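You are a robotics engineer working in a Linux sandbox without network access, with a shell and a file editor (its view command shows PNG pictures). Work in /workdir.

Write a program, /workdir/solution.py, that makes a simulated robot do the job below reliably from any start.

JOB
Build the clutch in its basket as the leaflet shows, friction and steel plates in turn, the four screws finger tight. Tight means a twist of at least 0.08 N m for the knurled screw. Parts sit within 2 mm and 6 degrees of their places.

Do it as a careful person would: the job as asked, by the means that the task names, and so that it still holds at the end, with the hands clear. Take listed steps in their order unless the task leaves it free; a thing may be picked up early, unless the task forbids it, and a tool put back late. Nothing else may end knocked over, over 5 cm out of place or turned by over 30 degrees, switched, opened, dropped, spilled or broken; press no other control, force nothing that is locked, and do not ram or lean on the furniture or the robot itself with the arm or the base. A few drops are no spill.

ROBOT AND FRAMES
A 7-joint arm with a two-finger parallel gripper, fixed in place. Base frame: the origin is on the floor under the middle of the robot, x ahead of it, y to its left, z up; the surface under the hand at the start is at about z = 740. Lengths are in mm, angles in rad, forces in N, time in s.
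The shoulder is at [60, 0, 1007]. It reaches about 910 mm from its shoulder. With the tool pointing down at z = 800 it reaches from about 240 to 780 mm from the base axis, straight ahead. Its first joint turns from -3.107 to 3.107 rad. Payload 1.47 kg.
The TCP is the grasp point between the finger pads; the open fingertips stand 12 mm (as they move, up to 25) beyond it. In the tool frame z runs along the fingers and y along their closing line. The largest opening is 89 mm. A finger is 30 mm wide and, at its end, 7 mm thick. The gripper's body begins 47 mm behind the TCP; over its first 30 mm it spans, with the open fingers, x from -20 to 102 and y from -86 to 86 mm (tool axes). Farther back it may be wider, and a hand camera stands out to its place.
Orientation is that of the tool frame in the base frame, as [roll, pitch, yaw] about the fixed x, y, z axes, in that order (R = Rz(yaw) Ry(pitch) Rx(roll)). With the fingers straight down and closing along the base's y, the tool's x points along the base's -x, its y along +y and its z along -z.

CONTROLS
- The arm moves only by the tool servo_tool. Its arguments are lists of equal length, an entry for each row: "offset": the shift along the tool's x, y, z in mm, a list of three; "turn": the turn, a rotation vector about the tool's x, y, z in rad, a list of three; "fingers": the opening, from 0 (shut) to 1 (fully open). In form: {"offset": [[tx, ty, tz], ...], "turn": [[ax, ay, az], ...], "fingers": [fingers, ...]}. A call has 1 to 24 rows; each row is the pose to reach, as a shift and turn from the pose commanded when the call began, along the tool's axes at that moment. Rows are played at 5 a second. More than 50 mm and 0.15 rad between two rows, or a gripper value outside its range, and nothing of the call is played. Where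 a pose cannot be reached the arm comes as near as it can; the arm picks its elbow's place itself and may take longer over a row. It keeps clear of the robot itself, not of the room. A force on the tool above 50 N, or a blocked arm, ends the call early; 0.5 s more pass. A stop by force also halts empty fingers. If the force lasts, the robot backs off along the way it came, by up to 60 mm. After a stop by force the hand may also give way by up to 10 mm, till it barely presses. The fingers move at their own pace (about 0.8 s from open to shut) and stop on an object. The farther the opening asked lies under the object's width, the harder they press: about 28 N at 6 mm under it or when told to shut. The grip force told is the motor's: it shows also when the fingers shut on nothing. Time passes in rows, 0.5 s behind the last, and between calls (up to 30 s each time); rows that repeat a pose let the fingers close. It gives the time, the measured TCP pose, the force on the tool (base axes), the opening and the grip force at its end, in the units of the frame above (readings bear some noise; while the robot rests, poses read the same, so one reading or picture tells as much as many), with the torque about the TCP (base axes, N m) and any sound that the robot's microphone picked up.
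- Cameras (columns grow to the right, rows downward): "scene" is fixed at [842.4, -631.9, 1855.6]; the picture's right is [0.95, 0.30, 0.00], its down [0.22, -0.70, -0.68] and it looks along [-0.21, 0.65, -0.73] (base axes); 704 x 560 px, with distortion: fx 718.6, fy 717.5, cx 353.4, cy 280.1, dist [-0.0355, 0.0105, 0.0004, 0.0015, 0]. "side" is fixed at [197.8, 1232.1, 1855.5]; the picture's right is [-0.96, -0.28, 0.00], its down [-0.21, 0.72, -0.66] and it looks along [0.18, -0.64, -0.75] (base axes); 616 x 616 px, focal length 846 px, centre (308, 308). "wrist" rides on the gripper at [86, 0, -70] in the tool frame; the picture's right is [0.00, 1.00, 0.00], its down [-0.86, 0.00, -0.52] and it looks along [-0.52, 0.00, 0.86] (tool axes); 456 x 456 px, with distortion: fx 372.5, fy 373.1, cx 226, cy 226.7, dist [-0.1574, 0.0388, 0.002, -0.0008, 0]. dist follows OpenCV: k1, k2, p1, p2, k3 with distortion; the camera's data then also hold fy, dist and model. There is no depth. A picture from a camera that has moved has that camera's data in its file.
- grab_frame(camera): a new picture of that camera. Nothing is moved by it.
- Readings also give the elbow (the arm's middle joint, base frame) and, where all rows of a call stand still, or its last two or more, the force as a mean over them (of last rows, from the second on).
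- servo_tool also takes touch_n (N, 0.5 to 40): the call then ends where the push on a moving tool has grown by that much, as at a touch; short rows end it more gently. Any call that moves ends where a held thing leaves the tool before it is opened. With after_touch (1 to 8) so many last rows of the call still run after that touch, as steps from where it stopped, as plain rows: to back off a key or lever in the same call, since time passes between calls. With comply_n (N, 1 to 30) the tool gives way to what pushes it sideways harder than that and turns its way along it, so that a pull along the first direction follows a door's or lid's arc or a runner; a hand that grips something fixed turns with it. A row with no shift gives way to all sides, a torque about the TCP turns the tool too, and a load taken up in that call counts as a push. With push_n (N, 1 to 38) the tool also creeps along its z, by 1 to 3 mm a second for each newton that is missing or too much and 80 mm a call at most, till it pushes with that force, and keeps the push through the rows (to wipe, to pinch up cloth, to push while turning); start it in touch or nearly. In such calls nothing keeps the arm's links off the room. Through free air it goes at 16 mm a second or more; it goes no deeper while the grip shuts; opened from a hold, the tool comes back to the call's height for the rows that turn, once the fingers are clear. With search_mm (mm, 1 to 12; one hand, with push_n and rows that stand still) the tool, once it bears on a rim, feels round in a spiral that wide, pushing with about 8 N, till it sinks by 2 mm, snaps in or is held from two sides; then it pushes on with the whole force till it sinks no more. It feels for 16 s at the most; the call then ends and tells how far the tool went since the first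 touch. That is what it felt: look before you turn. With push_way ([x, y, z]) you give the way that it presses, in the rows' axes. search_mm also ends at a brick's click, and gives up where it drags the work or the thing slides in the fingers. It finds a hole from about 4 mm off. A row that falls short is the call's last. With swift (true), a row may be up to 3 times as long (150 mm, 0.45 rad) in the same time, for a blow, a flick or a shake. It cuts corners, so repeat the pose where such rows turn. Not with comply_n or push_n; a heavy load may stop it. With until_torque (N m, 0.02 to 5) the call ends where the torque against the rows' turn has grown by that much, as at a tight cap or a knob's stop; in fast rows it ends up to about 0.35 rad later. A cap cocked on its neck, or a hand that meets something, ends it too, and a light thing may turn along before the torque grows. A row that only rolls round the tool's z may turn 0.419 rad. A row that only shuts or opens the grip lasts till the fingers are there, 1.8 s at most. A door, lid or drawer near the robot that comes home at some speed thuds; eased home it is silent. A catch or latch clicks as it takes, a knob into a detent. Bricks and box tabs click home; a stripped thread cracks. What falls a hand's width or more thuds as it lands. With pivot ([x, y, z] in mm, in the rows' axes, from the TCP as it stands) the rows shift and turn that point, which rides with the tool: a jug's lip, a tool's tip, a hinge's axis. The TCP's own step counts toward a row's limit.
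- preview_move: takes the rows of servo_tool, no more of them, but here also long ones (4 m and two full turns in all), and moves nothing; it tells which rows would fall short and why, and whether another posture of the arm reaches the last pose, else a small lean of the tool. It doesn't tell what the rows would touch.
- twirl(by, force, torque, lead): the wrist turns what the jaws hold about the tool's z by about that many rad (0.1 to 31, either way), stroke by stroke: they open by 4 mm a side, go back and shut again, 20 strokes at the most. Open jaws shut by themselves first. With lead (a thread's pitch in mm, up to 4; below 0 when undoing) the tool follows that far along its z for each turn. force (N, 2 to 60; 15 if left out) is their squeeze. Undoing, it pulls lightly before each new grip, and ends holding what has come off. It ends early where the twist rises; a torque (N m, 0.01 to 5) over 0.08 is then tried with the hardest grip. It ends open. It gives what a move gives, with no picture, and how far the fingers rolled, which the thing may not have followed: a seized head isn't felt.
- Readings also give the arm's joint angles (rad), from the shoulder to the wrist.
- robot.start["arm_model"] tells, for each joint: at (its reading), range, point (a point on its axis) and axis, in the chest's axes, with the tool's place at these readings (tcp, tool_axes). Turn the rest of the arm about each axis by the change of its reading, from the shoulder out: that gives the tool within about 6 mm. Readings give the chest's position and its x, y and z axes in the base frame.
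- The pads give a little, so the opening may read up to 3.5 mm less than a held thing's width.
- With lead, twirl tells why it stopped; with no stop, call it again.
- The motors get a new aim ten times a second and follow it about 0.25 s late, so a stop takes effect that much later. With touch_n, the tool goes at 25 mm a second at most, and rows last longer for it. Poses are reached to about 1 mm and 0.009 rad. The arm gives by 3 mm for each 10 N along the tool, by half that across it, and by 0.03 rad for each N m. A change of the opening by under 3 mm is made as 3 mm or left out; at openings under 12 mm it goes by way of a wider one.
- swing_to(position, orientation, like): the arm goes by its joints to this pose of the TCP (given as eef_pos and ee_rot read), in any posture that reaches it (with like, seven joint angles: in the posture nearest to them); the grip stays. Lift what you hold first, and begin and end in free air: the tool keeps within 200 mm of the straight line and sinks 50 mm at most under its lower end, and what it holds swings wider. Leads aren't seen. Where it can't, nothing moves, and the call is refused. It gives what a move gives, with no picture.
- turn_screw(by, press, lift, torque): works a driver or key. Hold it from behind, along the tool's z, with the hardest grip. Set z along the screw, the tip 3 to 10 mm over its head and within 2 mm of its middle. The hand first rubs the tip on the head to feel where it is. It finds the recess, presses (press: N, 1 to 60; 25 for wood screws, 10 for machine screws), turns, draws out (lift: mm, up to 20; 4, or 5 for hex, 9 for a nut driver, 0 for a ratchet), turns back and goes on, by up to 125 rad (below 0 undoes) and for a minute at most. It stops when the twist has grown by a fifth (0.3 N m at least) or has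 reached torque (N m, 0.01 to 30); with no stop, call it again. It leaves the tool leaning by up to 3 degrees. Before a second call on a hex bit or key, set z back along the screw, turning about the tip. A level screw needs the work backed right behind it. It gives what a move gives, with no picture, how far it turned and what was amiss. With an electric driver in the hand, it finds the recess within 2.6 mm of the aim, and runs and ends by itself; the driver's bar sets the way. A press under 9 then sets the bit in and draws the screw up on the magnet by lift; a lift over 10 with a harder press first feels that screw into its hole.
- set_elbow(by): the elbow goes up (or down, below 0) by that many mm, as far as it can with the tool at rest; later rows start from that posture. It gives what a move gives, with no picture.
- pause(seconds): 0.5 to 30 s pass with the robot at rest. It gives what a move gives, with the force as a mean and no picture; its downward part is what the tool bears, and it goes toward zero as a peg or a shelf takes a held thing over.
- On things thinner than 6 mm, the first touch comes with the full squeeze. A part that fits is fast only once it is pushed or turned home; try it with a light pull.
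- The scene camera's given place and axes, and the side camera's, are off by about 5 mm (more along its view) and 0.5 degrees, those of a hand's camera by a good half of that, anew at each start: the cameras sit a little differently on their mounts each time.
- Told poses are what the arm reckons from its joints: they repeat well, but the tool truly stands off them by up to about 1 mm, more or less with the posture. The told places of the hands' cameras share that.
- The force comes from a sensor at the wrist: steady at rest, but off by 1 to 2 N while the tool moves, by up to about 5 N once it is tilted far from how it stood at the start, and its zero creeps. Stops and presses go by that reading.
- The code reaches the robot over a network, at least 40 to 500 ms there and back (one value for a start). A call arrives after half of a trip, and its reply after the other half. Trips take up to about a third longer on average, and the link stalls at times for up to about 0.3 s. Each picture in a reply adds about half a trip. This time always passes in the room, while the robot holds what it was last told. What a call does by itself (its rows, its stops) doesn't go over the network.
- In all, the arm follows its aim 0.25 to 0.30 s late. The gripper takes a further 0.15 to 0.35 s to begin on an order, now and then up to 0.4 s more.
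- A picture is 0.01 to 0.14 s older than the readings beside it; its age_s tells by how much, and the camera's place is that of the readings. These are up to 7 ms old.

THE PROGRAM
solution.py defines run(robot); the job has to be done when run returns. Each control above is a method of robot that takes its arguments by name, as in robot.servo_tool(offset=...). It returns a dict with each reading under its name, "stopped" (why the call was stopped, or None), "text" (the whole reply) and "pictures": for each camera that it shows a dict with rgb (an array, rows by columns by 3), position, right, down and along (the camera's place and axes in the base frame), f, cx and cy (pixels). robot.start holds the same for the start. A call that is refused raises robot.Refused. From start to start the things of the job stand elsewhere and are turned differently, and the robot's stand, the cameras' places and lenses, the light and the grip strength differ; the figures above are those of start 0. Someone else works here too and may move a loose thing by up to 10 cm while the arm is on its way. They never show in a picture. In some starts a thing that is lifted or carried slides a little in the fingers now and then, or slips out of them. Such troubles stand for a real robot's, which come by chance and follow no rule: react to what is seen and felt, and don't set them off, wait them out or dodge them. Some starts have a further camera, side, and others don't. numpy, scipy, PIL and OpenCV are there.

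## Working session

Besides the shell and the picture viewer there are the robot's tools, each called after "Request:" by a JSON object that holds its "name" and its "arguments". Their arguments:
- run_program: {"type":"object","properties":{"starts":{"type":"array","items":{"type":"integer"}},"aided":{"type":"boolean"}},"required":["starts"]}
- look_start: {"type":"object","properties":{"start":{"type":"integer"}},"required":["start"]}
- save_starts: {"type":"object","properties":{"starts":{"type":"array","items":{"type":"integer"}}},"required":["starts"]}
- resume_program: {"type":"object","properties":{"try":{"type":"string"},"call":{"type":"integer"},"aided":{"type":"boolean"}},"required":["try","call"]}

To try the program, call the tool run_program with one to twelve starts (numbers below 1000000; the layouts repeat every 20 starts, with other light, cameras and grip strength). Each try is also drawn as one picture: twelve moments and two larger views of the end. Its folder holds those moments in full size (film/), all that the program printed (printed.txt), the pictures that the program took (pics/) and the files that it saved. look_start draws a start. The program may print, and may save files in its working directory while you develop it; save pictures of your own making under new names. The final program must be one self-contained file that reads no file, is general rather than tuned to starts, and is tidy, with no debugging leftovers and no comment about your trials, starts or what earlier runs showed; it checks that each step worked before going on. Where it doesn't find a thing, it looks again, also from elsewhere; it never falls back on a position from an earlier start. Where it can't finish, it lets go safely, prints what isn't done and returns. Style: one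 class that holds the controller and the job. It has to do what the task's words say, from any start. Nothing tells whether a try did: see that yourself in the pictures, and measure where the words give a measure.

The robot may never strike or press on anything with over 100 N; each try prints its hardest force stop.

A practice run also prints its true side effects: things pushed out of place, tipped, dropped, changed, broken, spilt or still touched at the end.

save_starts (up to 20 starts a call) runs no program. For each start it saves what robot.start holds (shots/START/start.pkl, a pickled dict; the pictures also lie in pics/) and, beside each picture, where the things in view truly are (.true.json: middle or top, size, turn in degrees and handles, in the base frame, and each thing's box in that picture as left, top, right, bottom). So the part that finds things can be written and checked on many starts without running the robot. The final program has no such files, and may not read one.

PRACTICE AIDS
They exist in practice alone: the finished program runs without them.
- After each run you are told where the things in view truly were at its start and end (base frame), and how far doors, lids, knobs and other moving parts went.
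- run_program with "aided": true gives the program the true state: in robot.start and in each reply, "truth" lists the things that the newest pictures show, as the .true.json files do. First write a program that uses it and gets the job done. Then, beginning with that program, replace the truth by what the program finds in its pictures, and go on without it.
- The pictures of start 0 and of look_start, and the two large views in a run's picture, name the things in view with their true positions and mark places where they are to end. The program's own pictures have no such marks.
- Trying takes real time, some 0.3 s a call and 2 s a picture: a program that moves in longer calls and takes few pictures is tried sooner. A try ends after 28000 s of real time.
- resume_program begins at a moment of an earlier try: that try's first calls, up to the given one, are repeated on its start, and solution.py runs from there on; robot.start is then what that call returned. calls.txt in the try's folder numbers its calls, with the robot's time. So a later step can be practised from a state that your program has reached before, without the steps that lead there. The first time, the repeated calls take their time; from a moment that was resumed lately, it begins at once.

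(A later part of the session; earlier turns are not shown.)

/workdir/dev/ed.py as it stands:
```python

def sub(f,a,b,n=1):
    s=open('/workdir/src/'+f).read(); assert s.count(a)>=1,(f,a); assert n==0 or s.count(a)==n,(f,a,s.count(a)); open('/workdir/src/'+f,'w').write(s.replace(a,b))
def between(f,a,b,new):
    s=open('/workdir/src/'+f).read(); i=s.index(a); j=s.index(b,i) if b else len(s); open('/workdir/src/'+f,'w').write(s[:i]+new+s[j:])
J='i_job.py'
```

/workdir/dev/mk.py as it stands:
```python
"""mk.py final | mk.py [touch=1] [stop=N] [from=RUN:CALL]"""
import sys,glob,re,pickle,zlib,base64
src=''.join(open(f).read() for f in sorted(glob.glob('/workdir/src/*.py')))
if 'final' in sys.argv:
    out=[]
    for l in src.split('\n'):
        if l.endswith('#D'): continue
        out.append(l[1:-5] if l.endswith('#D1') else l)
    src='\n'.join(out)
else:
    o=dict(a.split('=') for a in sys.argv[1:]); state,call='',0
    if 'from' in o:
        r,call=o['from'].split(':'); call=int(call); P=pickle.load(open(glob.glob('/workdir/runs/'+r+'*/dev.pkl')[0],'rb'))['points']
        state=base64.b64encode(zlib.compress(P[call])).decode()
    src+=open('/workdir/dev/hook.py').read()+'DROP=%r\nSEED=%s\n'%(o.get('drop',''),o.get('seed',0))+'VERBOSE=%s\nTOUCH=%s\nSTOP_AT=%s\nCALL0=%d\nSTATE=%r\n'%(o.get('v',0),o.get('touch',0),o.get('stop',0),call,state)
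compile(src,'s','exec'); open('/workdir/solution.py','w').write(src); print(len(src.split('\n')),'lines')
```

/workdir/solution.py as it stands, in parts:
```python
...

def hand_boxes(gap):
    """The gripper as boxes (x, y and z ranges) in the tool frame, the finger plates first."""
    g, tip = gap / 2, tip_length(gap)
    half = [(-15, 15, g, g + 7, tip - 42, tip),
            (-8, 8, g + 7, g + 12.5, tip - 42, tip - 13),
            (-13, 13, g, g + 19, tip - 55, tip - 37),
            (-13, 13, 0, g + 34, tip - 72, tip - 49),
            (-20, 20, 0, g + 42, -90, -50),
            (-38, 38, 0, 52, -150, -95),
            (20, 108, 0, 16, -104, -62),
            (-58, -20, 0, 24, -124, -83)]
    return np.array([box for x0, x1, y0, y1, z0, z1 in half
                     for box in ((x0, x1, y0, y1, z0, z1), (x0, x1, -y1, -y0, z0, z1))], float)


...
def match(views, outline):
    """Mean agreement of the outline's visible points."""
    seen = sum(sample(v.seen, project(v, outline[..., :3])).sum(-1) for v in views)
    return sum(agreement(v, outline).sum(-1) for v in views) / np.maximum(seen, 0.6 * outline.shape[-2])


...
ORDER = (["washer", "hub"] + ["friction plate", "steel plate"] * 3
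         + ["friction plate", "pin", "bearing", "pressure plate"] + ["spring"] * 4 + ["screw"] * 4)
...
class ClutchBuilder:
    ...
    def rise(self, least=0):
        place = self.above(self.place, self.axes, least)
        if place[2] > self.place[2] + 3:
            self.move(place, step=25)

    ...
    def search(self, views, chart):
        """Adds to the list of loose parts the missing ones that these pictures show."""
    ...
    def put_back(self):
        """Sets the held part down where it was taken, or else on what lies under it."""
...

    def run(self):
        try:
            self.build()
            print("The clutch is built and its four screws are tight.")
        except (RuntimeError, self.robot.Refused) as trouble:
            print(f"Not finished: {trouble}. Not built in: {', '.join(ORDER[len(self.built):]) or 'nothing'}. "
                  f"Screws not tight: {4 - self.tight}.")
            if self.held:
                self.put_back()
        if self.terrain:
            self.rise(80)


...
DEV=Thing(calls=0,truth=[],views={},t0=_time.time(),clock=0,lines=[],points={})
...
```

```bash
cd /workdir; cat src/g_rods.py
```

```text
# ---------------------------------------------------------------- springs, screws and the pin
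# A rod is a stack of drums (from, to, radius) about its axis, which points up once it is built in.
# Its holds are the drums by which it may be gripped; slope is the rise of its axis as it lies.
# Its faces are pairs of ends that may be pinched, with the least and most room from axis to finger.

def rod_kind(drums, colour, holds, faces, extra=(), coiled=False, slope=0.0):
    """Edge points and body points (x, y, z, side area, end area) in axes whose x faces the camera."""
    edges, body = list(extra), []
    for low, high, radius in drums:
        edges += [arc(radius, z, int(3.5 * radius)) for z in (low, high)]
        edges += [segment((0, y, low), (0, y, high), int((high - low) / 1.8) + 1) for y in (radius, -radius)]
        across = (np.arange(int(radius)) + 0.5) / int(radius) * 2 * radius - radius
        along = segment((0, 0, low), (0, 0, high), int((high - low) / 2) + 1)[:, 2]
        cell = 2 * radius / len(across)
        body += [(0, y, z, cell * (high - low) / len(along), 0) for y in across for z in along]
        body += [(x, y, z, 0, cell ** 2) for x in across for y in across for z in (low, high)
                 if np.hypot(x, y) < radius]
    kind = Thing(drums=np.array(drums, float), colour=colour, holds=holds, faces=faces, coiled=coiled,
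                 slope=slope, edges=np.vstack(edges), body=np.array(body), slants=np.linspace(-1, 1, 81))
    weights = [rod_weights(kind, slant) for slant in kind.slants]
    kind.edge_weights, kind.body_weights = (np.array(w) for w in zip(*weights))
    return kind


def hidden(points, drums, sight):
    """Which points lie behind one of the drums, as seen along sight (which has no y)."""
    x, y, z = points[:, :1], points[:, 1:2], points[:, 2:3]
    width = np.sqrt(np.maximum((drums[:, 2] - 0.15) ** 2 - y * y, 0))
    ends = np.sort([(drums[:, 0] + 0.1 - z) / sight[2], (drums[:, 1] - 0.1 - z) / sight[2]], axis=0)
    enter = np.maximum(np.maximum((-width - x) / sight[0], ends[0]), 0)
    return np.minimum((width - x) / sight[0], ends[1]) > enter + 0.05


def rod_weights(kind, slant):
    """Seen length of each edge point and seen area of each body point; slant is the cosine to the axis."""
    sight = np.array([np.sqrt(1.0001 - slant ** 2), 0, slant + 1e-4])
    length = np.linalg.norm(np.cross(kind.edges[:, 3:], sight), axis=1)
    side_line = abs(kind.edges[:, 5]) > 0.9
    edges = length * ~hidden(kind.edges, kind.drums, sight).any(1)
    edges *= np.where(side_line, 1.0, 0.4 + 0.6 * np.maximum(abs(slant), abs(kind.edges[:, 4])))
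    if kind.coiled:
        edges *= ramp(abs(slant), 0.5, 0.85)
    x, z = kind.body[:, 0], kind.body[:, 2]
    own = np.argmax((kind.drums[:, 0] <= z[:, None]) & (z[:, None] <= kind.drums[:, 1])
                    & (np.hypot(x, kind.body[:, 1])[:, None] < kind.drums[:, 2]), axis=1)
    covered = hidden(kind.body, kind.drums, sight) & (own[:, None] != np.arange(len(kind.drums)))
    outer_half = x * slant * (z - kind.drums[own, :2].mean(1)) <= 0
    area = kind.body[:, 3] * sight[0] + kind.body[:, 4] * abs(slant) * outer_half
    return edges, area * ~covered.any(1)


EDGE_COST, AREA_WORTH = 0.2, 0.3
RECESS = arc(2.3, 10.5, 10)
ROD = {
    "spring": rod_kind([(-14.5, 14.5, 8.3)], "steel", [(-14.5, 14.5, 8.3)], [(-14.5, 14.5, -3, 4)],
                       extra=[arc(6.2, z, 22) for z in (-14.5, 14.5)], coiled=True),
    "screw": rod_kind([(-10.5, 0.5, 2.45), (0.5, 2.5, 8.4), (2.5, 10.5, 7.8)], "brass",
                      [(-10.5, 0.5, 2.45), (0.5, 10.5, 8.1)], [(0.5, 10.5, 3.2, 4.8)], extra=[RECESS], slope=-0.052),
    "pin": rod_kind([(-23, -7, 4), (-7, -4, 11), (-4, 23, 4.8)], "steel", [(-4, 23, 4.8)], [(-7, -4, 5.8, 7.8)]),
}


def rod_in_view(kind, view, places, axes):
    """For several poses of a rod: its edges and body in the base frame, with their weights."""
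    sight = unit(view.eye - places)
    slant = (sight * axes).sum(1)
    side = unit(np.cross(axes, sight + [1e-5, 2e-5, 0]))
    frames = np.stack([np.cross(side, axes), side, axes], 1)
    row = np.rint((slant + 1) * 40).astype(int)
    edges = np.concatenate([kind.edges[:, :3] @ frames + places[:, None], kind.edges[:, 3:] @ frames], 2)
    return edges, kind.edge_weights[row], kind.body[:, :3] @ frames + places[:, None], kind.body_weights[row]


def rod_score(kind, views, places, axes):
    """How much of the pictures each pose explains, and the most that it could."""
    score, full = 0.0, 0.0
    for view in views:
        edges, lengths, body, areas = rod_in_view(kind, view, places, axes)
        pixels = project(view, body)
        seen = sample(view.seen, pixels)
        lengths = lengths * sample(view.seen, project(view, edges[..., :3]))
        score = score + (lengths * (agreement(view, edges) - EDGE_COST)).sum(1)
        score = score + AREA_WORTH * (areas * seen * (sample(view.maps[kind.colour], pixels) / 255 - 0.4)).sum(1)
        full = full + (1 - EDGE_COST) * lengths.sum(1) + AREA_WORTH * 0.6 * (areas * seen).sum(1)
    return score, np.maximum(full, 30)


def rod_directions(kind):
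    rings = [(0, 24), (15, 24), (35, 16), (62, 8), (90, 1)]
    if not kind.coiled:
        rings += [(-rise, count) for rise, count in rings[1:]]
    return np.array([np.cos(rad(rise)) * heading(2 * np.pi * k / count) + np.sin(rad(rise)) * UP
                     for rise, count in rings for k in range(count // 2 if kind.coiled and not rise else count)])


def underside(kind, axes):
    """How far a rod reaches below its middle."""
    rise = np.asarray(axes)[..., 2:]
    level = np.sqrt(np.maximum(1 - rise ** 2, 0))
    return np.max([kind.drums[:, 2] * level - kind.drums[:, end] * rise for end in (0, 1)], axis=(0, -1))


def scan_rod(kind, views, near, within, axes, floor):
    """For each direction, the place within a box about near where the rod fits best, and its score."""
    spans = [np.arange(-size, size + 0.1, 1.0) for size in within]
    places = near + np.stack(np.meshgrid(*spans), -1).reshape(-1, 3)
    scores = np.zeros((len(axes), len(places)), np.float32)
    for view in views:
        middle, cells = project(view, near), project(view, places)
        half = int(25 * view.pinhole[0, 0] / np.linalg.norm(near - view.eye) * 1.2)
        reach_px = int(abs(cells - middle).max()) + 2
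        corner = np.rint(middle).astype(int) - reach_px - half
        colour = (view.maps[kind.colour] * view.seen / 255 - 0.4 * view.seen) * AREA_WORTH
        maps = cv2.warpAffine(np.dstack([blur(view.field, 0.8), colour]), np.c_[np.eye(2), -corner],
                              (2 * (reach_px + half) + 1,) * 2)
        edges, lengths, body, areas = rod_in_view(kind, view, np.tile(near, (len(axes), 1)), axes)
        pixels, normal = in_picture(view, edges)
        spots = np.rint(np.concatenate([pixels, project(view, body)], 1) - middle + half).astype(int).clip(0, 2 * half)
        values = np.zeros(spots.shape[:2] + (3,), np.float32)
        values[:, :len(kind.edges), :2] = lengths[..., None] * doubled(normal)
        values[:, len(kind.edges):, 2] = areas
        for i in range(len(axes)):
            template = np.zeros((2 * half + 1, 2 * half + 1, 3), np.float32)
            np.add.at(template, (spots[i, :, 1], spots[i, :, 0]), values[i])
            answer = cv2.matchTemplate(maps, template, cv2.TM_CCORR)
            scores[i] += sample(answer, cells - corner - half) - 0.5 * EDGE_COST * lengths[i].sum()
    scores[places[:, 2] - underside(kind, axes)[:, None] < floor - 3] = -np.inf
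    return places[scores.argmax(1)], scores.max(1)


def climb(score, state, steps, rounds=9, tries=60):
    """Random search for the best state, in narrowing steps."""
    random = np.random.default_rng(0)
    for _ in range(rounds):
        states = state + steps * np.vstack([np.zeros(len(state)), random.normal(size=(tries, len(state)))])
        order = np.argsort(-score(states))
        states = np.array([states[order[0]], states[order[:6]].mean(0)])
        state, steps = states[score(states).argmax()], steps * 0.75
    return state


def rod_axes(axis):
    """Axes with z along a rod and y level."""
    side = unit(np.cross(UP, axis)) if abs(axis[2]) < 0.9999 else np.array([0.0, 1.0, 0.0])
    return np.column_stack([np.cross(side, axis), side, axis])


def rod_at(name, views, place, axis):
    score, full = rod_score(ROD[name], views, place[None], axis[None])
    return Thing(name=name, place=place, axes=rod_axes(axis), score=score[0], match=score[0] / full[0])


def sunk(kind, states, floor):
    """How far poses (place and axis) reach into the floor, beyond what may be an error of the pictures."""
    return np.maximum(floor - 1 - states[:, 2] + underside(kind, unit(states[:, 3:6])), 0)


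def refine_rod(name, views, place, axis, floor, turn=0.12):
    score = lambda s: rod_score(ROD[name], views, s[:, :3], unit(s[:, 3:]))[0] - 20 * sunk(ROD[name], s, floor)
    state = climb(score, np.r_[place, axis], np.r_[[0.6] * 3, [turn] * 3])
    return rod_at(name, views, state[:3], unit(state[3:]))


def coil_match(views, states):
    """How well the wire of a spring shows, for states of place, axis and turn about the axis."""
    turns = np.arange(0, 7.01, 1 / 20)
    height = np.interp(turns, [0, 1, 6, 7], [-13.9, -11.7, 11.7, 13.9])[:, None]
    axis = unit(states[:, None, 3:6])
    first = unit(np.cross(axis, UP))
    angle = (2 * np.pi * turns + states[:, 6:])[..., None]
    outward = np.cos(angle) * first + np.sin(angle) * np.cross(axis, first)
    wire = states[:, None, :3] + 7.3 * outward + height * axis
    along, total = unit(np.gradient(wire, axis=1)), 0.0
    for view in views:
        sight = unit(view.eye - wire)
        across = unit(np.cross(along, sight))
        weight = ramp((outward * sight).sum(-1), -0.6, -0.2)
        shown = sum(agreement(view, np.concatenate([wire + side * across, along], -1)) for side in (1.1, -1.1)) / 2
        total = total + (weight * shown).sum(1) / weight.sum(1)
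    return total / len(views)


def refine_coil(views, rod, floor):
    """A spring seen from the side gives its slope away only by its wire."""
    level = unit(rod.axes[:, 2] * [1, 1, 0])
    score = lambda states: coil_match(views, states) - 0.05 * sunk(ROD["spring"], states, floor)
    states = np.array([climb(score, np.r_[rod.place, unit(level + rise * UP), turn],
                             np.array([0.5, 0.5, 0.7, 0.04, 0.04, 0.1, 0.5]), 7, 36)
                       for rise in (-0.3, 0, 0.3, rod.axes[2, 2]) for turn in np.arange(4) * np.pi / 2])
    best = states[score(states).argmax()]
    return rod_at("spring", views, best[:3], unit(best[3:6]))


def fit_rod(views, names, near, floor, within=(9, 9, 18)):
    """The kind and pose of rod that explain the pictures best around a place."""
    fits = []
    for name in names:
        axes = rod_directions(ROD[name])
        places, scores = scan_rod(ROD[name], views, near, within, axes, floor)
        for _ in range(3):
            best = scores.argmax()
            fits.append(refine_rod(name, views, places[best], axes[best], floor))
            scores[axes @ axes[best] > np.cos(rad(25))] = -np.inf
    rod = max(fits, key=lambda fit: fit.score)
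    if ROD[rod.name].coiled and abs(rod.axes[2, 2]) < 0.8:
        rod = refine_coil(views, rod, floor)
    axis, slope = rod.axes[:, 2], ROD[rod.name].slope
    if rod.name == "screw" and axis[2] < -0.85:
        head_up = refine_rod("screw", views, rod.place + 5 * (axis - UP), UP, floor, turn=0)
        if match(views, moved(RECESS, head_up.place)) > 0.62:
            return head_up
    if abs(axis[2]) > np.cos(rad(7)):
        return refine_rod(rod.name, views, rod.place, UP * np.sign(axis[2]), floor, turn=0)
    if abs(axis[2] - slope) < 0.08:
        return rod_at(rod.name, views, rod.place, unit(unit(axis * [1, 1, 0]) + slope * UP))
    return rod


def beside(view, solids):
    """1 in the pixels that these solids leave free."""
    mask = np.zeros((SIDE, SIDE), np.uint8)
    for points in solids:
        cv2.fillConvexPoly(mask, cv2.convexHull(project(view, points).round().clip(-2000, 2000).astype(np.int32)), 1)
    return 1 - grow(mask, 3)


def blank_out(view, solids):
    """A copy of a view in which these solids have lost their colour."""
    kept = beside(view, solids)
    return Thing(**{**vars(view), "maps": {colour: view.maps[colour] * kept for colour in ("steel", "brass")}})


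def mask_out(view, solids):
    """A copy of a view in which these solids hide what lies behind them."""
    kept = beside(view, solids)
    return Thing(**{**vars(view), "seen": view.seen * kept, "field": view.field * kept[..., None]})


def spot_rods(views, chart, table, colour, allowed):
    """Places where the pictures agree on a lump of this colour and of a rod's size."""
    x, y = local_grid(chart, 27, 0)
    sectors = [((abs(np.hypot(x, y) - 23) < 3) & (abs(wrap(np.arctan2(y, x) - side, np.pi)) < 0.25)).astype(np.float32)
               for side in np.arange(8) * np.pi / 8]
    heights, lumps = table + np.array([7, 15, 23, 31, 41]), []
    for z in heights:
        share = mosaic(views, colour, chart, z)
        around_it = np.max([cv2.filter2D(share, -1, sector / sector.sum()) for sector in sectors], axis=0)
        lumps.append(band_mean(share, chart, 0, 7) - 0.5 * around_it)
    level = np.argmax(lumps, axis=0)
    return [Thing(name=colour, place=np.r_[place, heights[level[cell_of(chart, place)]]], match=value, failures=0)
            for place, value in peaks_of(np.max(lumps, axis=0) * allowed, chart, 0.3, 24, 10)]


# ---------------------------------------------------------------- second looks

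def refit_level(view, part):
    """A part as one picture shows it, if it has kept its height and its attitude."""
    if part.name in FLAT:
        return fit_flat([view], part.name, part.place, part.axes, lean=1e4, height=30, spin=1e3, stages=(4, 2, 1.5))
    axis = part.axes[:, 2]
    score = lambda places: rod_score(ROD[part.name], [view], places, np.tile(axis, (len(places), 1)))[0]
    return rod_at(part.name, [view], climb(score, part.place, np.array([1.2, 1.2, 0])), axis)


def refit_held(view, part, sags):
    """A part in the fingers, which may have swung between their faces or slid along one of the sags."""
    if part.name in FLAT:
        fits = [fit_flat([view], part.name, part.place + view.tool @ [x, 0, z], part.axes,
                         lean=15, height=0.4, stages=(5, 3, 1.5, 1.5)) for x in (0, -3, 3) for z in (0, -3, 3, -6, 6)]
        return max(fits, key=lambda fit: fit.match - 0.01 * np.linalg.norm(fit.place - part.place))
    hinge, axis = view.tool[:, 1], part.axes[:, 2]
    across = unit(np.cross(hinge, part.place - view.eye))

    def pose(states):
        shift, side, swing = np.split(states, 3, axis=-1)
        return part.place + shift * across + side * hinge, unit(axis + np.tan(swing) * np.cross(hinge, axis))

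    def score(states):
        doubt = abs(states[:, 0]) + (states[:, 1] / 0.4) ** 2 + 18 * np.minimum(abs(states[:, 2]) / 0.1, 1)
        return rod_score(ROD[part.name], [view], *pose(states))[0] - doubt

    states = np.array([(shift, 0, swing) for shift in np.arange(-8, 8.1, 0.5) for swing in np.arange(-6, 7) * 0.1])
    state = states[score(states).argmax()]
    state = climb(score, state, np.array([0.4, 0.2, 0.05 * (state[2] != 0)]))
    found = rod_at(part.name, [view], *pose(state))
    found.axes = turned(hinge * state[2]) @ part.axes
    sag = max(sags, key=lambda way: state[0] * way @ across)
    if abs(state[0]) > 1 and np.sign(state[0]) * sag @ across > 0.4:
        found.place = found.place + state[0] * (sag / (sag @ across) - across)
    return found
```

```bash
cd /workdir; cat src/h_plan.py; cat dev/hook.py | head -120
```

```text
# ---------------------------------------------------------------- obstacles
# A solid is a set of points; it stands for the column under them, up to the highest.

MARGINS = (0, 1, 2, 4, 7)
HEADROOM = np.array([0.7, 1.1, 1.5, 2.0])
COMFORT = np.array([0.0, 0.6, 0.9, 1.0])


def drum(radius, z, x=0.0, y=0.0):
    return arc(radius, z, 12 + int(radius))[:, :3] + [x, y, 0]


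def slab(half_x, half_y, z, x=0.0, y=0.0):
    return np.array([(x + i * half_x, y + j * half_y, z) for i in (-1, 1) for j in (-1, 1)], float)


def posed(solids, thing):
    return [points @ thing.axes.T + thing.place for points in solids]


def basket_solids(basket):
    wall = [arc(r, 76.5, 3, a, rad(7.5))[:, :3] for a in rad(np.arange(0, 360, 5)) for r in (58.4, 62.2)]
    return posed([slab(75, 75, 10), drum(68.5, 40), drum(59, 45), drum(10.1, 65)]
                 + [drum(6.5, 15, x, y) for x in (-63, 63) for y in (-63, 63)]
                 + [np.vstack(pair) for pair in zip(wall[::2], wall[1::2])], basket)


def block_solids(block):
    if block.height == 6:
        extras = [slab(60, 3.8, 16, x, y + side) for x in (-78, 78) for y in (-73, 73) for side in (-27.5, 27.5)]
    elif block.height == 8:
        extras = [drum(5.2, 20, x) for x in (-129, -79, -29, 21)] + [slab(3, 23, 17, x) for x in (83, 107)]
    else:
        extras = [drum(8, 27, 126), drum(5, 33, 126)]
    return posed([slab(*block.half, block.height)] + extras, block)


def leaflet_solids(leaflet, table):
    steps = [slab(30, 225, 12 + 1.9 * back, back + 15) for back in range(0, 150, 10)]
    return posed(steps, Thing(place=np.r_[leaflet.place, table], axes=about_z(leaflet.yaw)))


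def part_solids(part):
    if part.name in ROD:
        return posed([np.vstack([drum(radius, low), drum(radius, high)])
                      for low, high, radius in ROD[part.name].drums], part)
    if part.name not in FLAT:
        return [drum(16, 20) + part.place]
    posts = [(x, y) for x in (-19.1, 19.1) for y in (-19.1, 19.1)]
    shapes = {"hub": [drum(56.1, 4), drum(45.6, 24.5)] + [drum(4.8, 42, *post) for post in posts],
              "pressure plate": [np.vstack([drum(56.3, 20), drum(36, 0)]), drum(11.8, 30)]}
    kind = FLAT[part.name]
    return posed(shapes.get(part.name, [np.vstack([drum(kind.radius, z) for z in (0, kind.height)])]), part)


def make_terrain(centre, table, solids):
    """Heights of all that stands on the table, widened by each of the margins."""
    chart = make_chart(centre, 640, 1.0)
    heights = np.full((len(MARGINS), *chart.size), table, np.float32)
    for points in sorted(solids, key=lambda points: points[:, 2].max()):
        hull = cv2.convexHull(np.rint(8 * chart_cells(chart, points)).astype(np.int32))
        cv2.fillConvexPoly(heights[0], hull, float(points[:, 2].max()), shift=3)
    for layer, margin in zip(heights, MARGINS):
        layer[:] = grow(heights[0], margin)
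    return Thing(chart=chart, heights=heights, wide=cv2.dilate(heights[0], np.ones((33, 33))))


def finger_profile(gap):
    """The rim of a finger's face, as x and z in the tool frame."""
    tip, a = tip_length(gap), rad(np.arange(0, 91, 22.5))
    half = np.vstack([np.c_[np.arange(1, 12, 2), np.full(6, tip)],
                      np.c_[11.5 + 3.5 * np.sin(a), tip - 3.5 + 3.5 * np.cos(a)],
                      np.c_[np.full(15, 15), tip - np.arange(5.5, 42, 2.5)]])
    return np.vstack([half[::-1] * [-1, 1], half])


def hand_points(*gaps):
    """Points on the hand for all openings between these: close ones on the fingers, sparse ones behind."""
    boxes = np.array([hand_boxes(gap) for gap in gaps])
    boxes = np.stack([boxes[..., ::2].min(0), boxes[..., 1::2].max(0)], -1)[::2]
    spaced = lambda low, high, step: np.linspace(low, high, int((high - low) / step) + 2)
    profile, groups = finger_profile(max(gaps, key=tip_length)), []
    for i, (x, y, z) in enumerate(np.vstack([boxes, [[(-50, 50), (0, 50), (-300, -150)]]])):
        step = 3 if i < 2 else 9 if i < len(boxes) else 16
        if i:
            profile = np.array([(a, b) for a in spaced(*x, step) for b in spaced(*z, step) if a in x or b == z[1]])
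        groups.append([(a, side * b, c) for a, c in profile for b in spaced(*y, step) for side in (1, -1)])
    return Thing(close=np.vstack(groups[:2]), sparse=np.vstack(groups[2:]))


def sinking(heights, chart, points, places, axes):
    """For each pose, how far the lowest of the points lies under the heights."""
    world = points @ np.swapaxes(axes, 1, 2) + places[:, None]
    rows, columns = cell_of(chart, world)
    return (heights[..., rows, columns] - world[..., 2]).max(-1)


def lift_needed(terrain, hand, places, axes):
    """For each margin and pose, how far the hand has to be raised to be clear."""
    close = sinking(terrain.heights[:-1], terrain.chart, hand.close, places, axes) + HEADROOM[:, None]
    return np.maximum(close, sinking(terrain.heights[-1], terrain.chart, hand.sparse, places, axes) + 5)


def hidden_share(terrain, point, eye):
    """How much of the sight of a small thing is blocked, from 0 to 1."""
    starts = point + np.vstack([drum(7, 0)[::4], [0, 0, 7]])
    lines = starts[:, None] + np.arange(2, 160, 2)[:, None] * unit(eye - point)
    return ramp((terrain.heights[0][cell_of(terrain.chart, lines)] > lines[..., 2]).sum(1), 0, 8).mean()


# ---------------------------------------------------------------- grips
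# A grip is the tool's pose in the part's axes, with the openings: width, before, to hold, to let go.

def flat_grips(name):
    width, free, hold, release, tips, level, offsets = {
        "washer": (37.8, 47, 30, 45, (-2.5, 0.8), 2, [0]),
        "hub": (63.6, 73, 50, 71, (28,), 36, [45]),
        "friction plate": (None, -7, 5, -3, (-2.8, 0.8), 1.5, range(0, 45, 9)),
        "steel plate": (73.2, -5, 5, -3, (-3.0, 0.8), 1, range(-10, 16, 5)),
        "bearing": (23.8, 33, 16, 29, (-1.5, 0.8, 1.9), 3, [0]),
        "pressure plate": (23.6, 34, 12, 29, (21.5,), 26, range(0, 90, 15))}[name]
    inside, grips = free < 0, []
    for tilt in (0, 12, 24, 36, 42, 48, 54, 60):
        for rank, tip in enumerate(tips):
            for offset in offsets:
                off_tooth = abs(offset) / 30 if name == "steel plate" else 0
                if off_tooth and tilt < 24:
                    continue
                axes, gap = tool_axes(0, rad(tilt)), width or 75
                rim = np.insert(finger_profile(gap), 1, 0, axis=1) @ axes.T
                chord = rim[rim[:, 2] < rim[:, 2].min() + level - tip + 0.5, 0]
                gap = width or 2 * np.sqrt(46.1 ** 2 - (np.ptp(chord) / 2) ** 2) - 14
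                rim = np.insert(finger_profile(gap + 2 * inside), 1, 0, axis=1) @ axes.T
                place = np.array([-(chord.min() + chord.max()) / 2, 0, tip - rim[:, 2].min()])
                grips.append(Thing(place=about_z(rad(offset)) @ place, axes=about_z(rad(offset)) @ axes,
                                   width=gap, free=free + inside * gap, hold=hold + inside * gap + 7 * off_tooth,
                                   release=release + inside * gap, inside=inside,
                                   merit=-tilt / (30 if inside else 60) - rank - off_tooth))
    return grips


def pad_depth(points, gap):
    """How far points (x and z in the tool frame) lie within the face of a finger."""
    x, z = abs(points[..., 0]) - 11.5, points[..., 1] - tip_length(gap) + 3.5
    return 3.5 - np.hypot(np.maximum(x, 0), np.maximum(z, 0)) - np.minimum(np.maximum(x, z), 0)


def rod_grips(name):
    drums, grips = ROD[name].drums, []
    x, z = (g.ravel() for g in np.meshgrid(np.arange(-15, 15.1, 3), np.arange(-12, 16, 1.5)))
    for low, high, radius in ROD[name].holds:
        width = 2 * radius
        middles = np.c_[x, tip_length(width) + z]
        for tilt in rad(np.arange(-180, 180, 10)):
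            along, across = np.array([np.sin(tilt), -np.cos(tilt)]), np.array([np.cos(tilt), np.sin(tilt)])
            span = np.arange(low + 0.25, high, 0.5) - (low + high) / 2
            depth = pad_depth(middles[:, None] + span[:, None] * along, width)
            contact = 0.5 * ramp(depth, 0, 3.5).sum(1)
            room = np.full(len(middles), 3.0)
            for other in drums[drums[:, 2] > radius + 1]:
                face = np.array([(s - (low + high) / 2) * along + r * across for s in np.linspace(*other[:2], 5)
                                 for r in np.linspace(-other[2], other[2], 9)])
                room = np.minimum(room, -pad_depth(middles[:, None] + face, width).max(1))
            enough = min(9, (0.75 if radius > 3 else 0.55) * (high - low))
            merits = 3 * np.minimum(contact / enough - 1, 0) + 0.4 * (room - 3) - 0.01 * abs(x)
            for i in np.flatnonzero((contact > 0.4 * enough) & (room > 0.8) & (contact < 2.1 * enough)):
                axes = tool_axes(0, tilt)
                grips.append(Thing(place=(low + high) / 2 * UP - axes @ np.insert(middles[i], 1, 0), axes=axes,
                                   width=width, free=max(width + 7, 13), hold=max(width - 8, 0),
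                                   release=max(width + 5, 13), inside=False, merit=merits[i]))
    return grips


def face_grips(name):
    """Grips that close along a rod's axis, for one that lies where the fingers cannot get beside it."""
    grips = []
    for low, high, least, most in ROD[name].faces:
        width = high - low
        for x, z in np.ndindex(13, 16):
            middle = np.array([3.0 * x - 18, tip_length(width) + z - 7.6])
            room = -pad_depth(middle, width)
            for side in (1, -1) if least <= room <= most else ():
                axes = np.array([[0.0, 0.0, side], [1.0, 0.0, 0.0], [0.0, side, 0.0]])
                grips.append(Thing(place=(low + high) / 2 * UP - axes @ np.insert(middle, 1, 0), axes=axes,
                                   width=width, free=width + 10, hold=max(width - 8, 0), release=max(width + 6, 13),
                                   inside=False, merit=-1 - (room - least) / (most - least) - 0.03 * abs(middle[0])))
    return grips


def awkward_ways(part, grips):
    """Further ways to take a rod: by its ends, or askew so that the closing fingers turn it."""
    yield part, face_grips(part.name)
    drums, (low, high, radius) = ROD[part.name].drums, ROD[part.name].holds[-1]
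    middle = (low + high) / 2
    for turn in (0.3, -0.3, 0.6, -0.6):
        axes = about_z(turn) @ part.axes
        span = 2 * max(abs((drums[:, :2] - middle) * np.sin(turn)).max(1) + drums[:, 2] * np.cos(turn))
        yield (Thing(name=part.name, place=part.place + middle * (part.axes - axes)[:, 2], axes=axes),
               [Thing(**{**vars(grip), "free": span + 6}) for grip in grips if grip.width == 2 * radius])


def like_poses(part):
    """The axes in which a part would look the same."""
    fold = (FLAT[part.name].fold if part.name in FLAT else 0) or 24
    turns = np.array([about_z(2 * np.pi * k / fold) for k in range(fold)])
    if part.name == "spring":
        turns = np.vstack([turns, turns * [1, -1, -1]])
    return part.axes @ turns


def best_pose(scene, hand, grip, place, poses, slack, hint):
    """The best way to bring a grip to a part in one of these poses, at most slack above it; or None."""
    axes = poses @ grip.axes
    places = place + poses @ grip.place
    usable = (abs(axes[:, 2, 1]) < 0.25) & (axes[:, 2, 2] < 0.05) & (axes[:, 2, 0] > -0.65)
    if not usable.any():
        return None
    axes, places, poses = axes[usable], places[usable], poses[usable]
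    lifts = np.maximum(lift_needed(scene.terrain, hand, places, axes), 0)
    yaws = wrap(np.arctan2(axes[:, 0, 1], -axes[:, 1, 1]) - bearing(place))
    tilts = np.arctan2(axes[:, 2, 0], -axes[:, 2, 2])
    merits = COMFORT[:, None] - 0.03 * lifts - 0.04 * abs(yaws) - 0.15 * np.maximum(-tilts, tilts - 0.6).clip(0)
    for shunned in scene.shunned:
        alike = (axes * shunned.axes).sum((1, 2)) > 2.85
        merits -= 0.7 * alike * (np.linalg.norm(places - shunned.place, axis=1) < 20)
    merits[lifts > slack] = -np.inf
    for i in np.argsort(-merits.max(0)):
        if merits[:, i].max() <= hint:
            break
        key = (*np.round(np.r_[yaws[i], tilts[i]], 1), *np.round(place / 10))
        lift = lifts[merits[:, i].argmax(), i]
        if key not in scene.unreached and all(posture(scene.arm, places[i] + up * UP, axes[i]) is not None
                                              for up in (0, 25)):
            return Thing(place=places[i], axes=axes[i], pose=poses[i], lift=lift, merit=merits[:, i].max())
        scene.unreached.add(key)
    return None


def plan_move(scene, part, grips, goals):
    """The best grip that takes a part from where it is to one of the goals; or None."""
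    best, hands, poses = Thing(merit=-np.inf, grip=None), {}, like_poses(part)
    for grip in sorted(grips, key=lambda grip: -grip.merit):
        spare = best.merit - grip.merit
        if spare > 1.85:
            break
        if grip.width not in hands:
            hands[grip.width] = hand_points(grip.width, grip.free), hand_points(grip.width, grip.release)
        pick = best_pose(scene, hands[grip.width][0], grip, part.place, poses, scene.leeway, spare - 1)
        for goal in goals if pick else []:
            put = best_pose(scene, hands[grip.width][1], grip, goal.place, goal.poses, goal.slack,
                            best.merit - grip.merit - pick.merit + goal.cost)
            if put:
                best = Thing(merit=grip.merit + pick.merit + put.merit - goal.cost, grip=grip, pick=pick, put=put,
                             goal=goal)
    return best if best.grip else None

import pickle as _pk, time as _time, base64 as _b64, zlib as _zl, os as _os, traceback as _tb
np.set_printoptions(precision=2,suppress=True,linewidth=250,legacy='1.25' if int(np.__version__[0])>1 else False)
DEV=Thing(calls=0,truth=[],views={},t0=_time.time(),clock=0,lines=[],points={})
class Proxy:
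    def __init__(s,r): s.r=r; s.start=r.start; s.Refused=r.Refused
    def __getattr__(s,n):
        def f(**k):
            try: o=getattr(s.r,n)(**k)
            except s.r.Refused as e: DEV.why=str(e)[:300]; raise
            DEV.calls+=1
            if VERBOSE and n!='grab_frame': log('      >',n[:5],len(k.get('offset',[])),np.round(k['offset'][-1],1) if 'offset' in k else '',o['eef_pos'],o['wrist_force'],o['finger_gap'],(o['stopped'] or '')[:50])
            DEV.clock=o.get('clock',DEV.clock)
            if n=='grab_frame': DEV.truth=o.get('truth') or []
            elif o.get('stopped') and not any(w in o['stopped'] for w in('changed by as much','rose to the torque','torque against')): log('!',n,o['stopped'][:160])
            for l in o.get('text','').split('\n'):
                if l.startswith(('sound','heard')): log('!',l[:100])
            return o
        return f
def log(*a):
    DEV.lines.append(' '.join(['%4d'%DEV.calls]+[str(x) for x in a]))
    open('log.txt','a').write(DEV.lines[-1]+'\n')
def keep_view(b,v):
    import inspect
    DEV.views[DEV.calls]=dict(new=1,gap=b.gap,mount=b.mount,grey=b.grey,held=b.held,who=[f.function for f in inspect.stack(0)[2:6]],truth=DEV.truth,told=b.place,built=len(b.built))
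TN={'washer':'thrust washer','hub':'clutch hub','pin':'push pin','bearing':'thrust bearing','spring':'clutch spring','screw':'knurled screw'}
def log_part(b,tag,p):
    c=p.place+(p.axes[:,2]*FLAT[p.name].height/2 if p.name in FLAT else 0); T=[t for t in DEV.truth if t['name']==TN.get(p.name,p.name) and np.linalg.norm(np.array(t['centre'])-c)<40]
    t=min(T,key=lambda t:np.linalg.norm(np.array(t['centre'])-c)) if T else None
    if t or not tag.startswith(' '): log(tag,p.name,c.round(1),p.axes[:,2].round(2),round(float(p.match),2),('| true-est %s tilt %s'%((np.array(t['centre'])-c).round(1),t['tilt']) if t else ''))
def log_plan(p):
    if p is None: return log('   NO PLAN')
    f=lambda q:'yaw %d tilt %d lift %.1f m %.2f'%(np.degrees(wrap(yaw_and_tilt(q.axes)[0]-bearing(q.place))),round(np.degrees(yaw_and_tilt(q.axes)[1])),q.lift,q.merit)
    log('   plan','final' if p.goal.final else 'REST','grip %.2f w%.1f'%(p.grip.merit,p.grip.width),(-p.grip.axes.T@p.grip.place).round(1),'| pick',f(p.pick),'| put',f(p.put))
KEEP='shunned tight arm opening mount grey table basket facing leaflet held blocks loose built surveys'.split()
def checkpoint(b,name):
    log('==',name,len(b.built),'clock %d real %d'%(DEV.clock,_time.time()-DEV.t0))
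    DEV.points[DEV.calls]=_pk.dumps({k:getattr(b,k) for k in KEEP}); dump()
    if STOP_AT and len(b.built)>=STOP_AT: raise RuntimeError('dev stop')
def dump(): _pk.dump(dict(views=DEV.views,points=DEV.points),open('dev.pkl','wb'))
def dev_touch(b):
    if not TOUCH: return
    axes=tool_axes(bearing(b.basket.place),0); p=b.basket.place+(65+tip_length(3))*UP
    b.travel(p+45*UP,axes); b.grip(3); v=b.register(b.look()); q,a=b.told(v,p,axes); b.align(q+5*UP,a); f0=b.reply['wrist_force'][2]
    for k in np.arange(2,-4,-.7):
        b.move(q+k*UP,a); f=b.reply['wrist_force'][2]-f0; log('touch',round(k,1),(b.place-q).round(1),round(f,1),b.gap)
        if f>5: break
    b.move(q+45*UP); b.grip(88.8)
def inject():
    _pick=ClutchBuilder.pick; todo=DROP.split(',')
    def pick(s,part,plan):
        ok=_pick(s,part,plan); key=part.name[:2]
        if ok and key in todo:
            todo.remove(key); g=np.random.default_rng(int(abs(s.basket.place[0]*100))+len(s.built)+SEED)
            way=(s.basket.place-part.place)*[1,1,0]; p=s.place+way*g.uniform()**1.5+g.uniform(0,25)*UP+np.r_[g.normal(size=2)*10,0]
            for share in (0.33,0.66,1): p[2]=max(p[2],s.above(np.r_[(s.place+(p-s.place)*share)[:2],p[2]],s.axes)[2])
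            s.move(np.r_[s.place[:2],p[2]]); s.move(p); s.held.stops.append(s.place+s.axes@s.held.place)
            log('   DROP',part.name,s.held.stops[0]); s.grip(plan.grip.free); s.move(s.place+20*UP); s.grip(plan.grip.hold); v=s.look()
            log('   landed',[(t['centre'],t['tilt']) for t in DEV.truth if t['name']==TN.get(part.name,part.name) and np.linalg.norm((t['centre']-s.held.stops[0])[:2])<100])
        return ok
    ClutchBuilder.pick=pick
def run(robot):
    if DROP: inject()
    b=ClutchBuilder.__new__(ClutchBuilder); r=Proxy(robot)
    if STATE:
        S=_pk.loads(_zl.decompress(_b64.b64decode(STATE))); af=arm_from
        globals()['arm_from']=lambda s:S['arm']; b.__init__(r); vars(b).update(S); DEV.calls=CALL0; b.map_out(); b.overview=b.look() if b.leaflet is None else None
    else: b.__init__(r)
    try: b.run()
    except Exception: print(_tb.format_exc()[-900:])
    dump(); print('calls',DEV.calls,'clock',DEV.clock,'real',round(_time.time()-DEV.t0),'built',len(b.built),'surveys',b.surveys)
```

```bash
cd /workdir; cp -r src src_v5; cat > /tmp/e.py <<'EOF'
exec(open('dev/ed.py').read())
sub(J,'''        except (RuntimeError, self.robot.Refused) as trouble:
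            print(f"Not finished: {trouble}. Not built in: {', '.join(ORDER[len(self.built):]) or 'nothing'}. "
                  f"Screws not tight: {4 - self.tight}.")
            if self.held:
                self.put_back()
        if self.terrain:
            self.rise(80)
''','''        except Exception as trouble:
            print(f"Not finished: {trouble}. Not built in: {', '.join(ORDER[len(self.built):]) or 'nothing'}. "
                  f"Screws not tight: {4 - self.tight}.")
        self.withdraw()
''')
sub(J,'''    def run(self):
''','''    def withdraw(self):
        """Sets down what is still held and takes the hand clear."""
        try:
            if self.held:
                self.put_back()
            if self.terrain:
                self.rise(80)
        except self.robot.Refused as refusal:
            print(f"The hand could not be taken clear: {refusal}")

    def run(self):
''')
sub('b_arm.py','''def hand_boxes(gap):''','''def hand_boxes(gap):''')
EOF
python3 /tmp/e.py; python3 dev/mk.py final
cat > dev/lint.py <<'EOF'
import ast,re,collections
s=open('/workdir/solution.py').read(); t=ast.parse(s)
words=collections.Counter(re.findall(r'[A-Za-z_]\w*',s))
for n in ast.walk(t):
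    if isinstance(n,(ast.FunctionDef,ast.ClassDef)):
        if words[n.name]<2: print('unused def',n.name)
    if isinstance(n,ast.FunctionDef):
        st=collections.Counter(); ld=collections.Counter()
        for m in ast.walk(n):
            if isinstance(m,ast.Name): (st if isinstance(m.ctx,ast.Store) else ld)[m.id]+=1
        for a in n.args.args:
            if a.arg!='self' and not ld[a.arg]: print('unused arg',n.name,a.arg)
        for k in st:
            if not ld[k] and k!='_': print('unused var',n.name,k)
for n in t.body:
    if isinstance(n,ast.Assign):
        for m in ast.walk(n.targets[0]):
            if isinstance(m,ast.Name) and words[m.id]<2: print('unused const',m.id)
L=s.split('\n')
for i,l in enumerate(L):
    if len(l)>120: print('long',i+1,len(l))
    if l!=l.rstrip(): print('trailing',i+1)
    if re.match(r'(def|class) ',l) and not (L[i-1]=='' and (L[i-2]=='' or L[i-2].startswith('#'))): print('blank lines',i+1,l)
    if re.search(r'\blog\(|DEV|#D|checkpoint|keep_view|open\(',l) and 'np.log' not in l: print('dev?',i+1,l)
import builtins
defined=set(dir(builtins))
for n in ast.walk(t):
    if isinstance(n,(ast.FunctionDef,ast.ClassDef)): defined.add(n.name)
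    if isinstance(n,ast.Name) and isinstance(n.ctx,ast.Store): defined.add(n.id)
    if isinstance(n,ast.arg): defined.add(n.arg)
    if isinstance(n,ast.alias): defined.add(n.asname or n.name)
    if isinstance(n,ast.ExceptHandler) and n.name: defined.add(n.name)
print('undefined',{n.id for n in ast.walk(t) if isinstance(n,ast.Name) and n.id not in defined})
attrs=collections.Counter(n.attr for n in ast.walk(t) if isinstance(n,ast.Attribute) and isinstance(n.ctx,ast.Load))
kw={k.arg for n in ast.walk(t) if isinstance(n,ast.Call) and getattr(n.func,'id','')=='Thing' for k in n.keywords if k.arg}
kw|={n.attr for n in ast.walk(t) if isinstance(n,ast.Attribute) and isinstance(n.ctx,ast.Store)}
print('unread attrs',[k for k in kw if not attrs[k]])
EOF
python3 dev/lint.py; grep -n "#" solution.py | grep -v -- "-----"
```

```text
1938 lines
unused def __init__
blank lines 136 def hand_boxes(gap):
undefined set()
unread attrs []
257:# An outline is an array of edge points with their directions: x, y, z, dx, dy, dz.
629:# A rod is a stack of drums (from, to, radius) about its axis, which points up once it is built in.
630:# Its holds are the drums by which it may be gripped; slope is the rise of its axis as it lies.
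631:# Its faces are pairs of ends that may be pinched, with the least and most room from axis to finger.
921:# A solid is a set of points; it stands for the column under them, up to the highest.
1031:# A grip is the tool's pose in the part's axes, with the openings: width, before, to hold, to let go.
1182:# The height of each part's seat above the table, how far above it the part may be let go,
1183:# and how well its edges and its colour have to show there.
1191:# The edges by which a rod is known once it is built in.Traceback (most recent call last):
  File "/tmp/e.py", line 27, in <module>
    sub('b_arm.py','''def hand_boxes(gap):''','''def hand_boxes(gap):''')
    ~~~^^^^^^^^^^^^^^^^^^^^^^^^^^^^^^^^^^^^^^^^^^^^^^^^^^^^^^^^^^^^^^^^^^
  File "<string>", line 3, in sub
AssertionError: ('b_arm.py', 'def hand_boxes(gap):')
```

```bash
cd /workdir; cat dev/ed.py; head -c 60 src/c_view.py | od -c | head -3; python3 - <<'EOF'
p='/workdir/src/c_view.py'; s=open(p).read()
if s.startswith('\ndef hand_boxes'): open(p,'w').write('\n'+s)
EOF
python3 dev/mk.py final; python3 dev/lint.py; tail -32 solution.py
```

```text
def sub(f,a,b,n=1):
    s=open('/workdir/src/'+f).read(); assert s.count(a)>=1,(f,a); assert n==0 or s.count(a)==n,(f,a,s.count(a)); open('/workdir/src/'+f,'w').write(s.replace(a,b))
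def between(f,a,b,new):
    s=open('/workdir/src/'+f).read(); i=s.index(a); j=s.index(b,i) if b else len(s); open('/workdir/src/'+f,'w').write(s[:i]+new+s[j:])
J='i_job.py'
0000000  \n   d   e   f       h   a   n   d   _   b   o   x   e   s   (
0000020   g   a   p   )   :  \n                   "   "   "   T   h   e
0000040       g   r   i   p   p   e   r       a   s       b   o   x   e
1939 lines
unused def __init__
undefined set()
unread attrs []
        self.find_basket()
        self.feel_height()
        self.survey()
        if self.missing(*SEATS):
            self.survey()
        for name in ORDER[len(self.built):]:
            part = self.install(name)
            if name == "screw":
                self.fasten(part)

    def withdraw(self):
        """Sets down what is still held and takes the hand clear."""
        try:
            if self.held:
                self.put_back()
            if self.terrain:
                self.rise(80)
        except self.robot.Refused as refusal:
            print(f"The hand could not be taken clear: {refusal}")

    def run(self):
        try:
            self.build()
            print("The clutch is built and its four screws are tight.")
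        except Exception as trouble:
            print(f"Not finished: {trouble}. Not built in: {', '.join(ORDER[len(self.built):]) or 'nothing'}. "
                  f"Screws not tight: {4 - self.tight}.")
        self.withdraw()


def run(robot):
    ClutchBuilder(robot).run()
```

```bash
cd /workdir; python3 - <<'EOF'
s=open('dev/mk.py').read()
s=s.replace("    src='\\n'.join(out)\n","    src='\\n'.join(out).replace('for name in ORDER[len(self.built):]:','for name in ORDER:')\n")
open('dev/mk.py','w').write(s)
EOF
python3 dev/mk.py final; grep -n "for name in ORDER" solution.py; python3 dev/lint.py; cp solution.py dev/final_a.py
```

```text
1939 lines
1912:        for name in ORDER:
unused def __init__
undefined set()
unread attrs []
```

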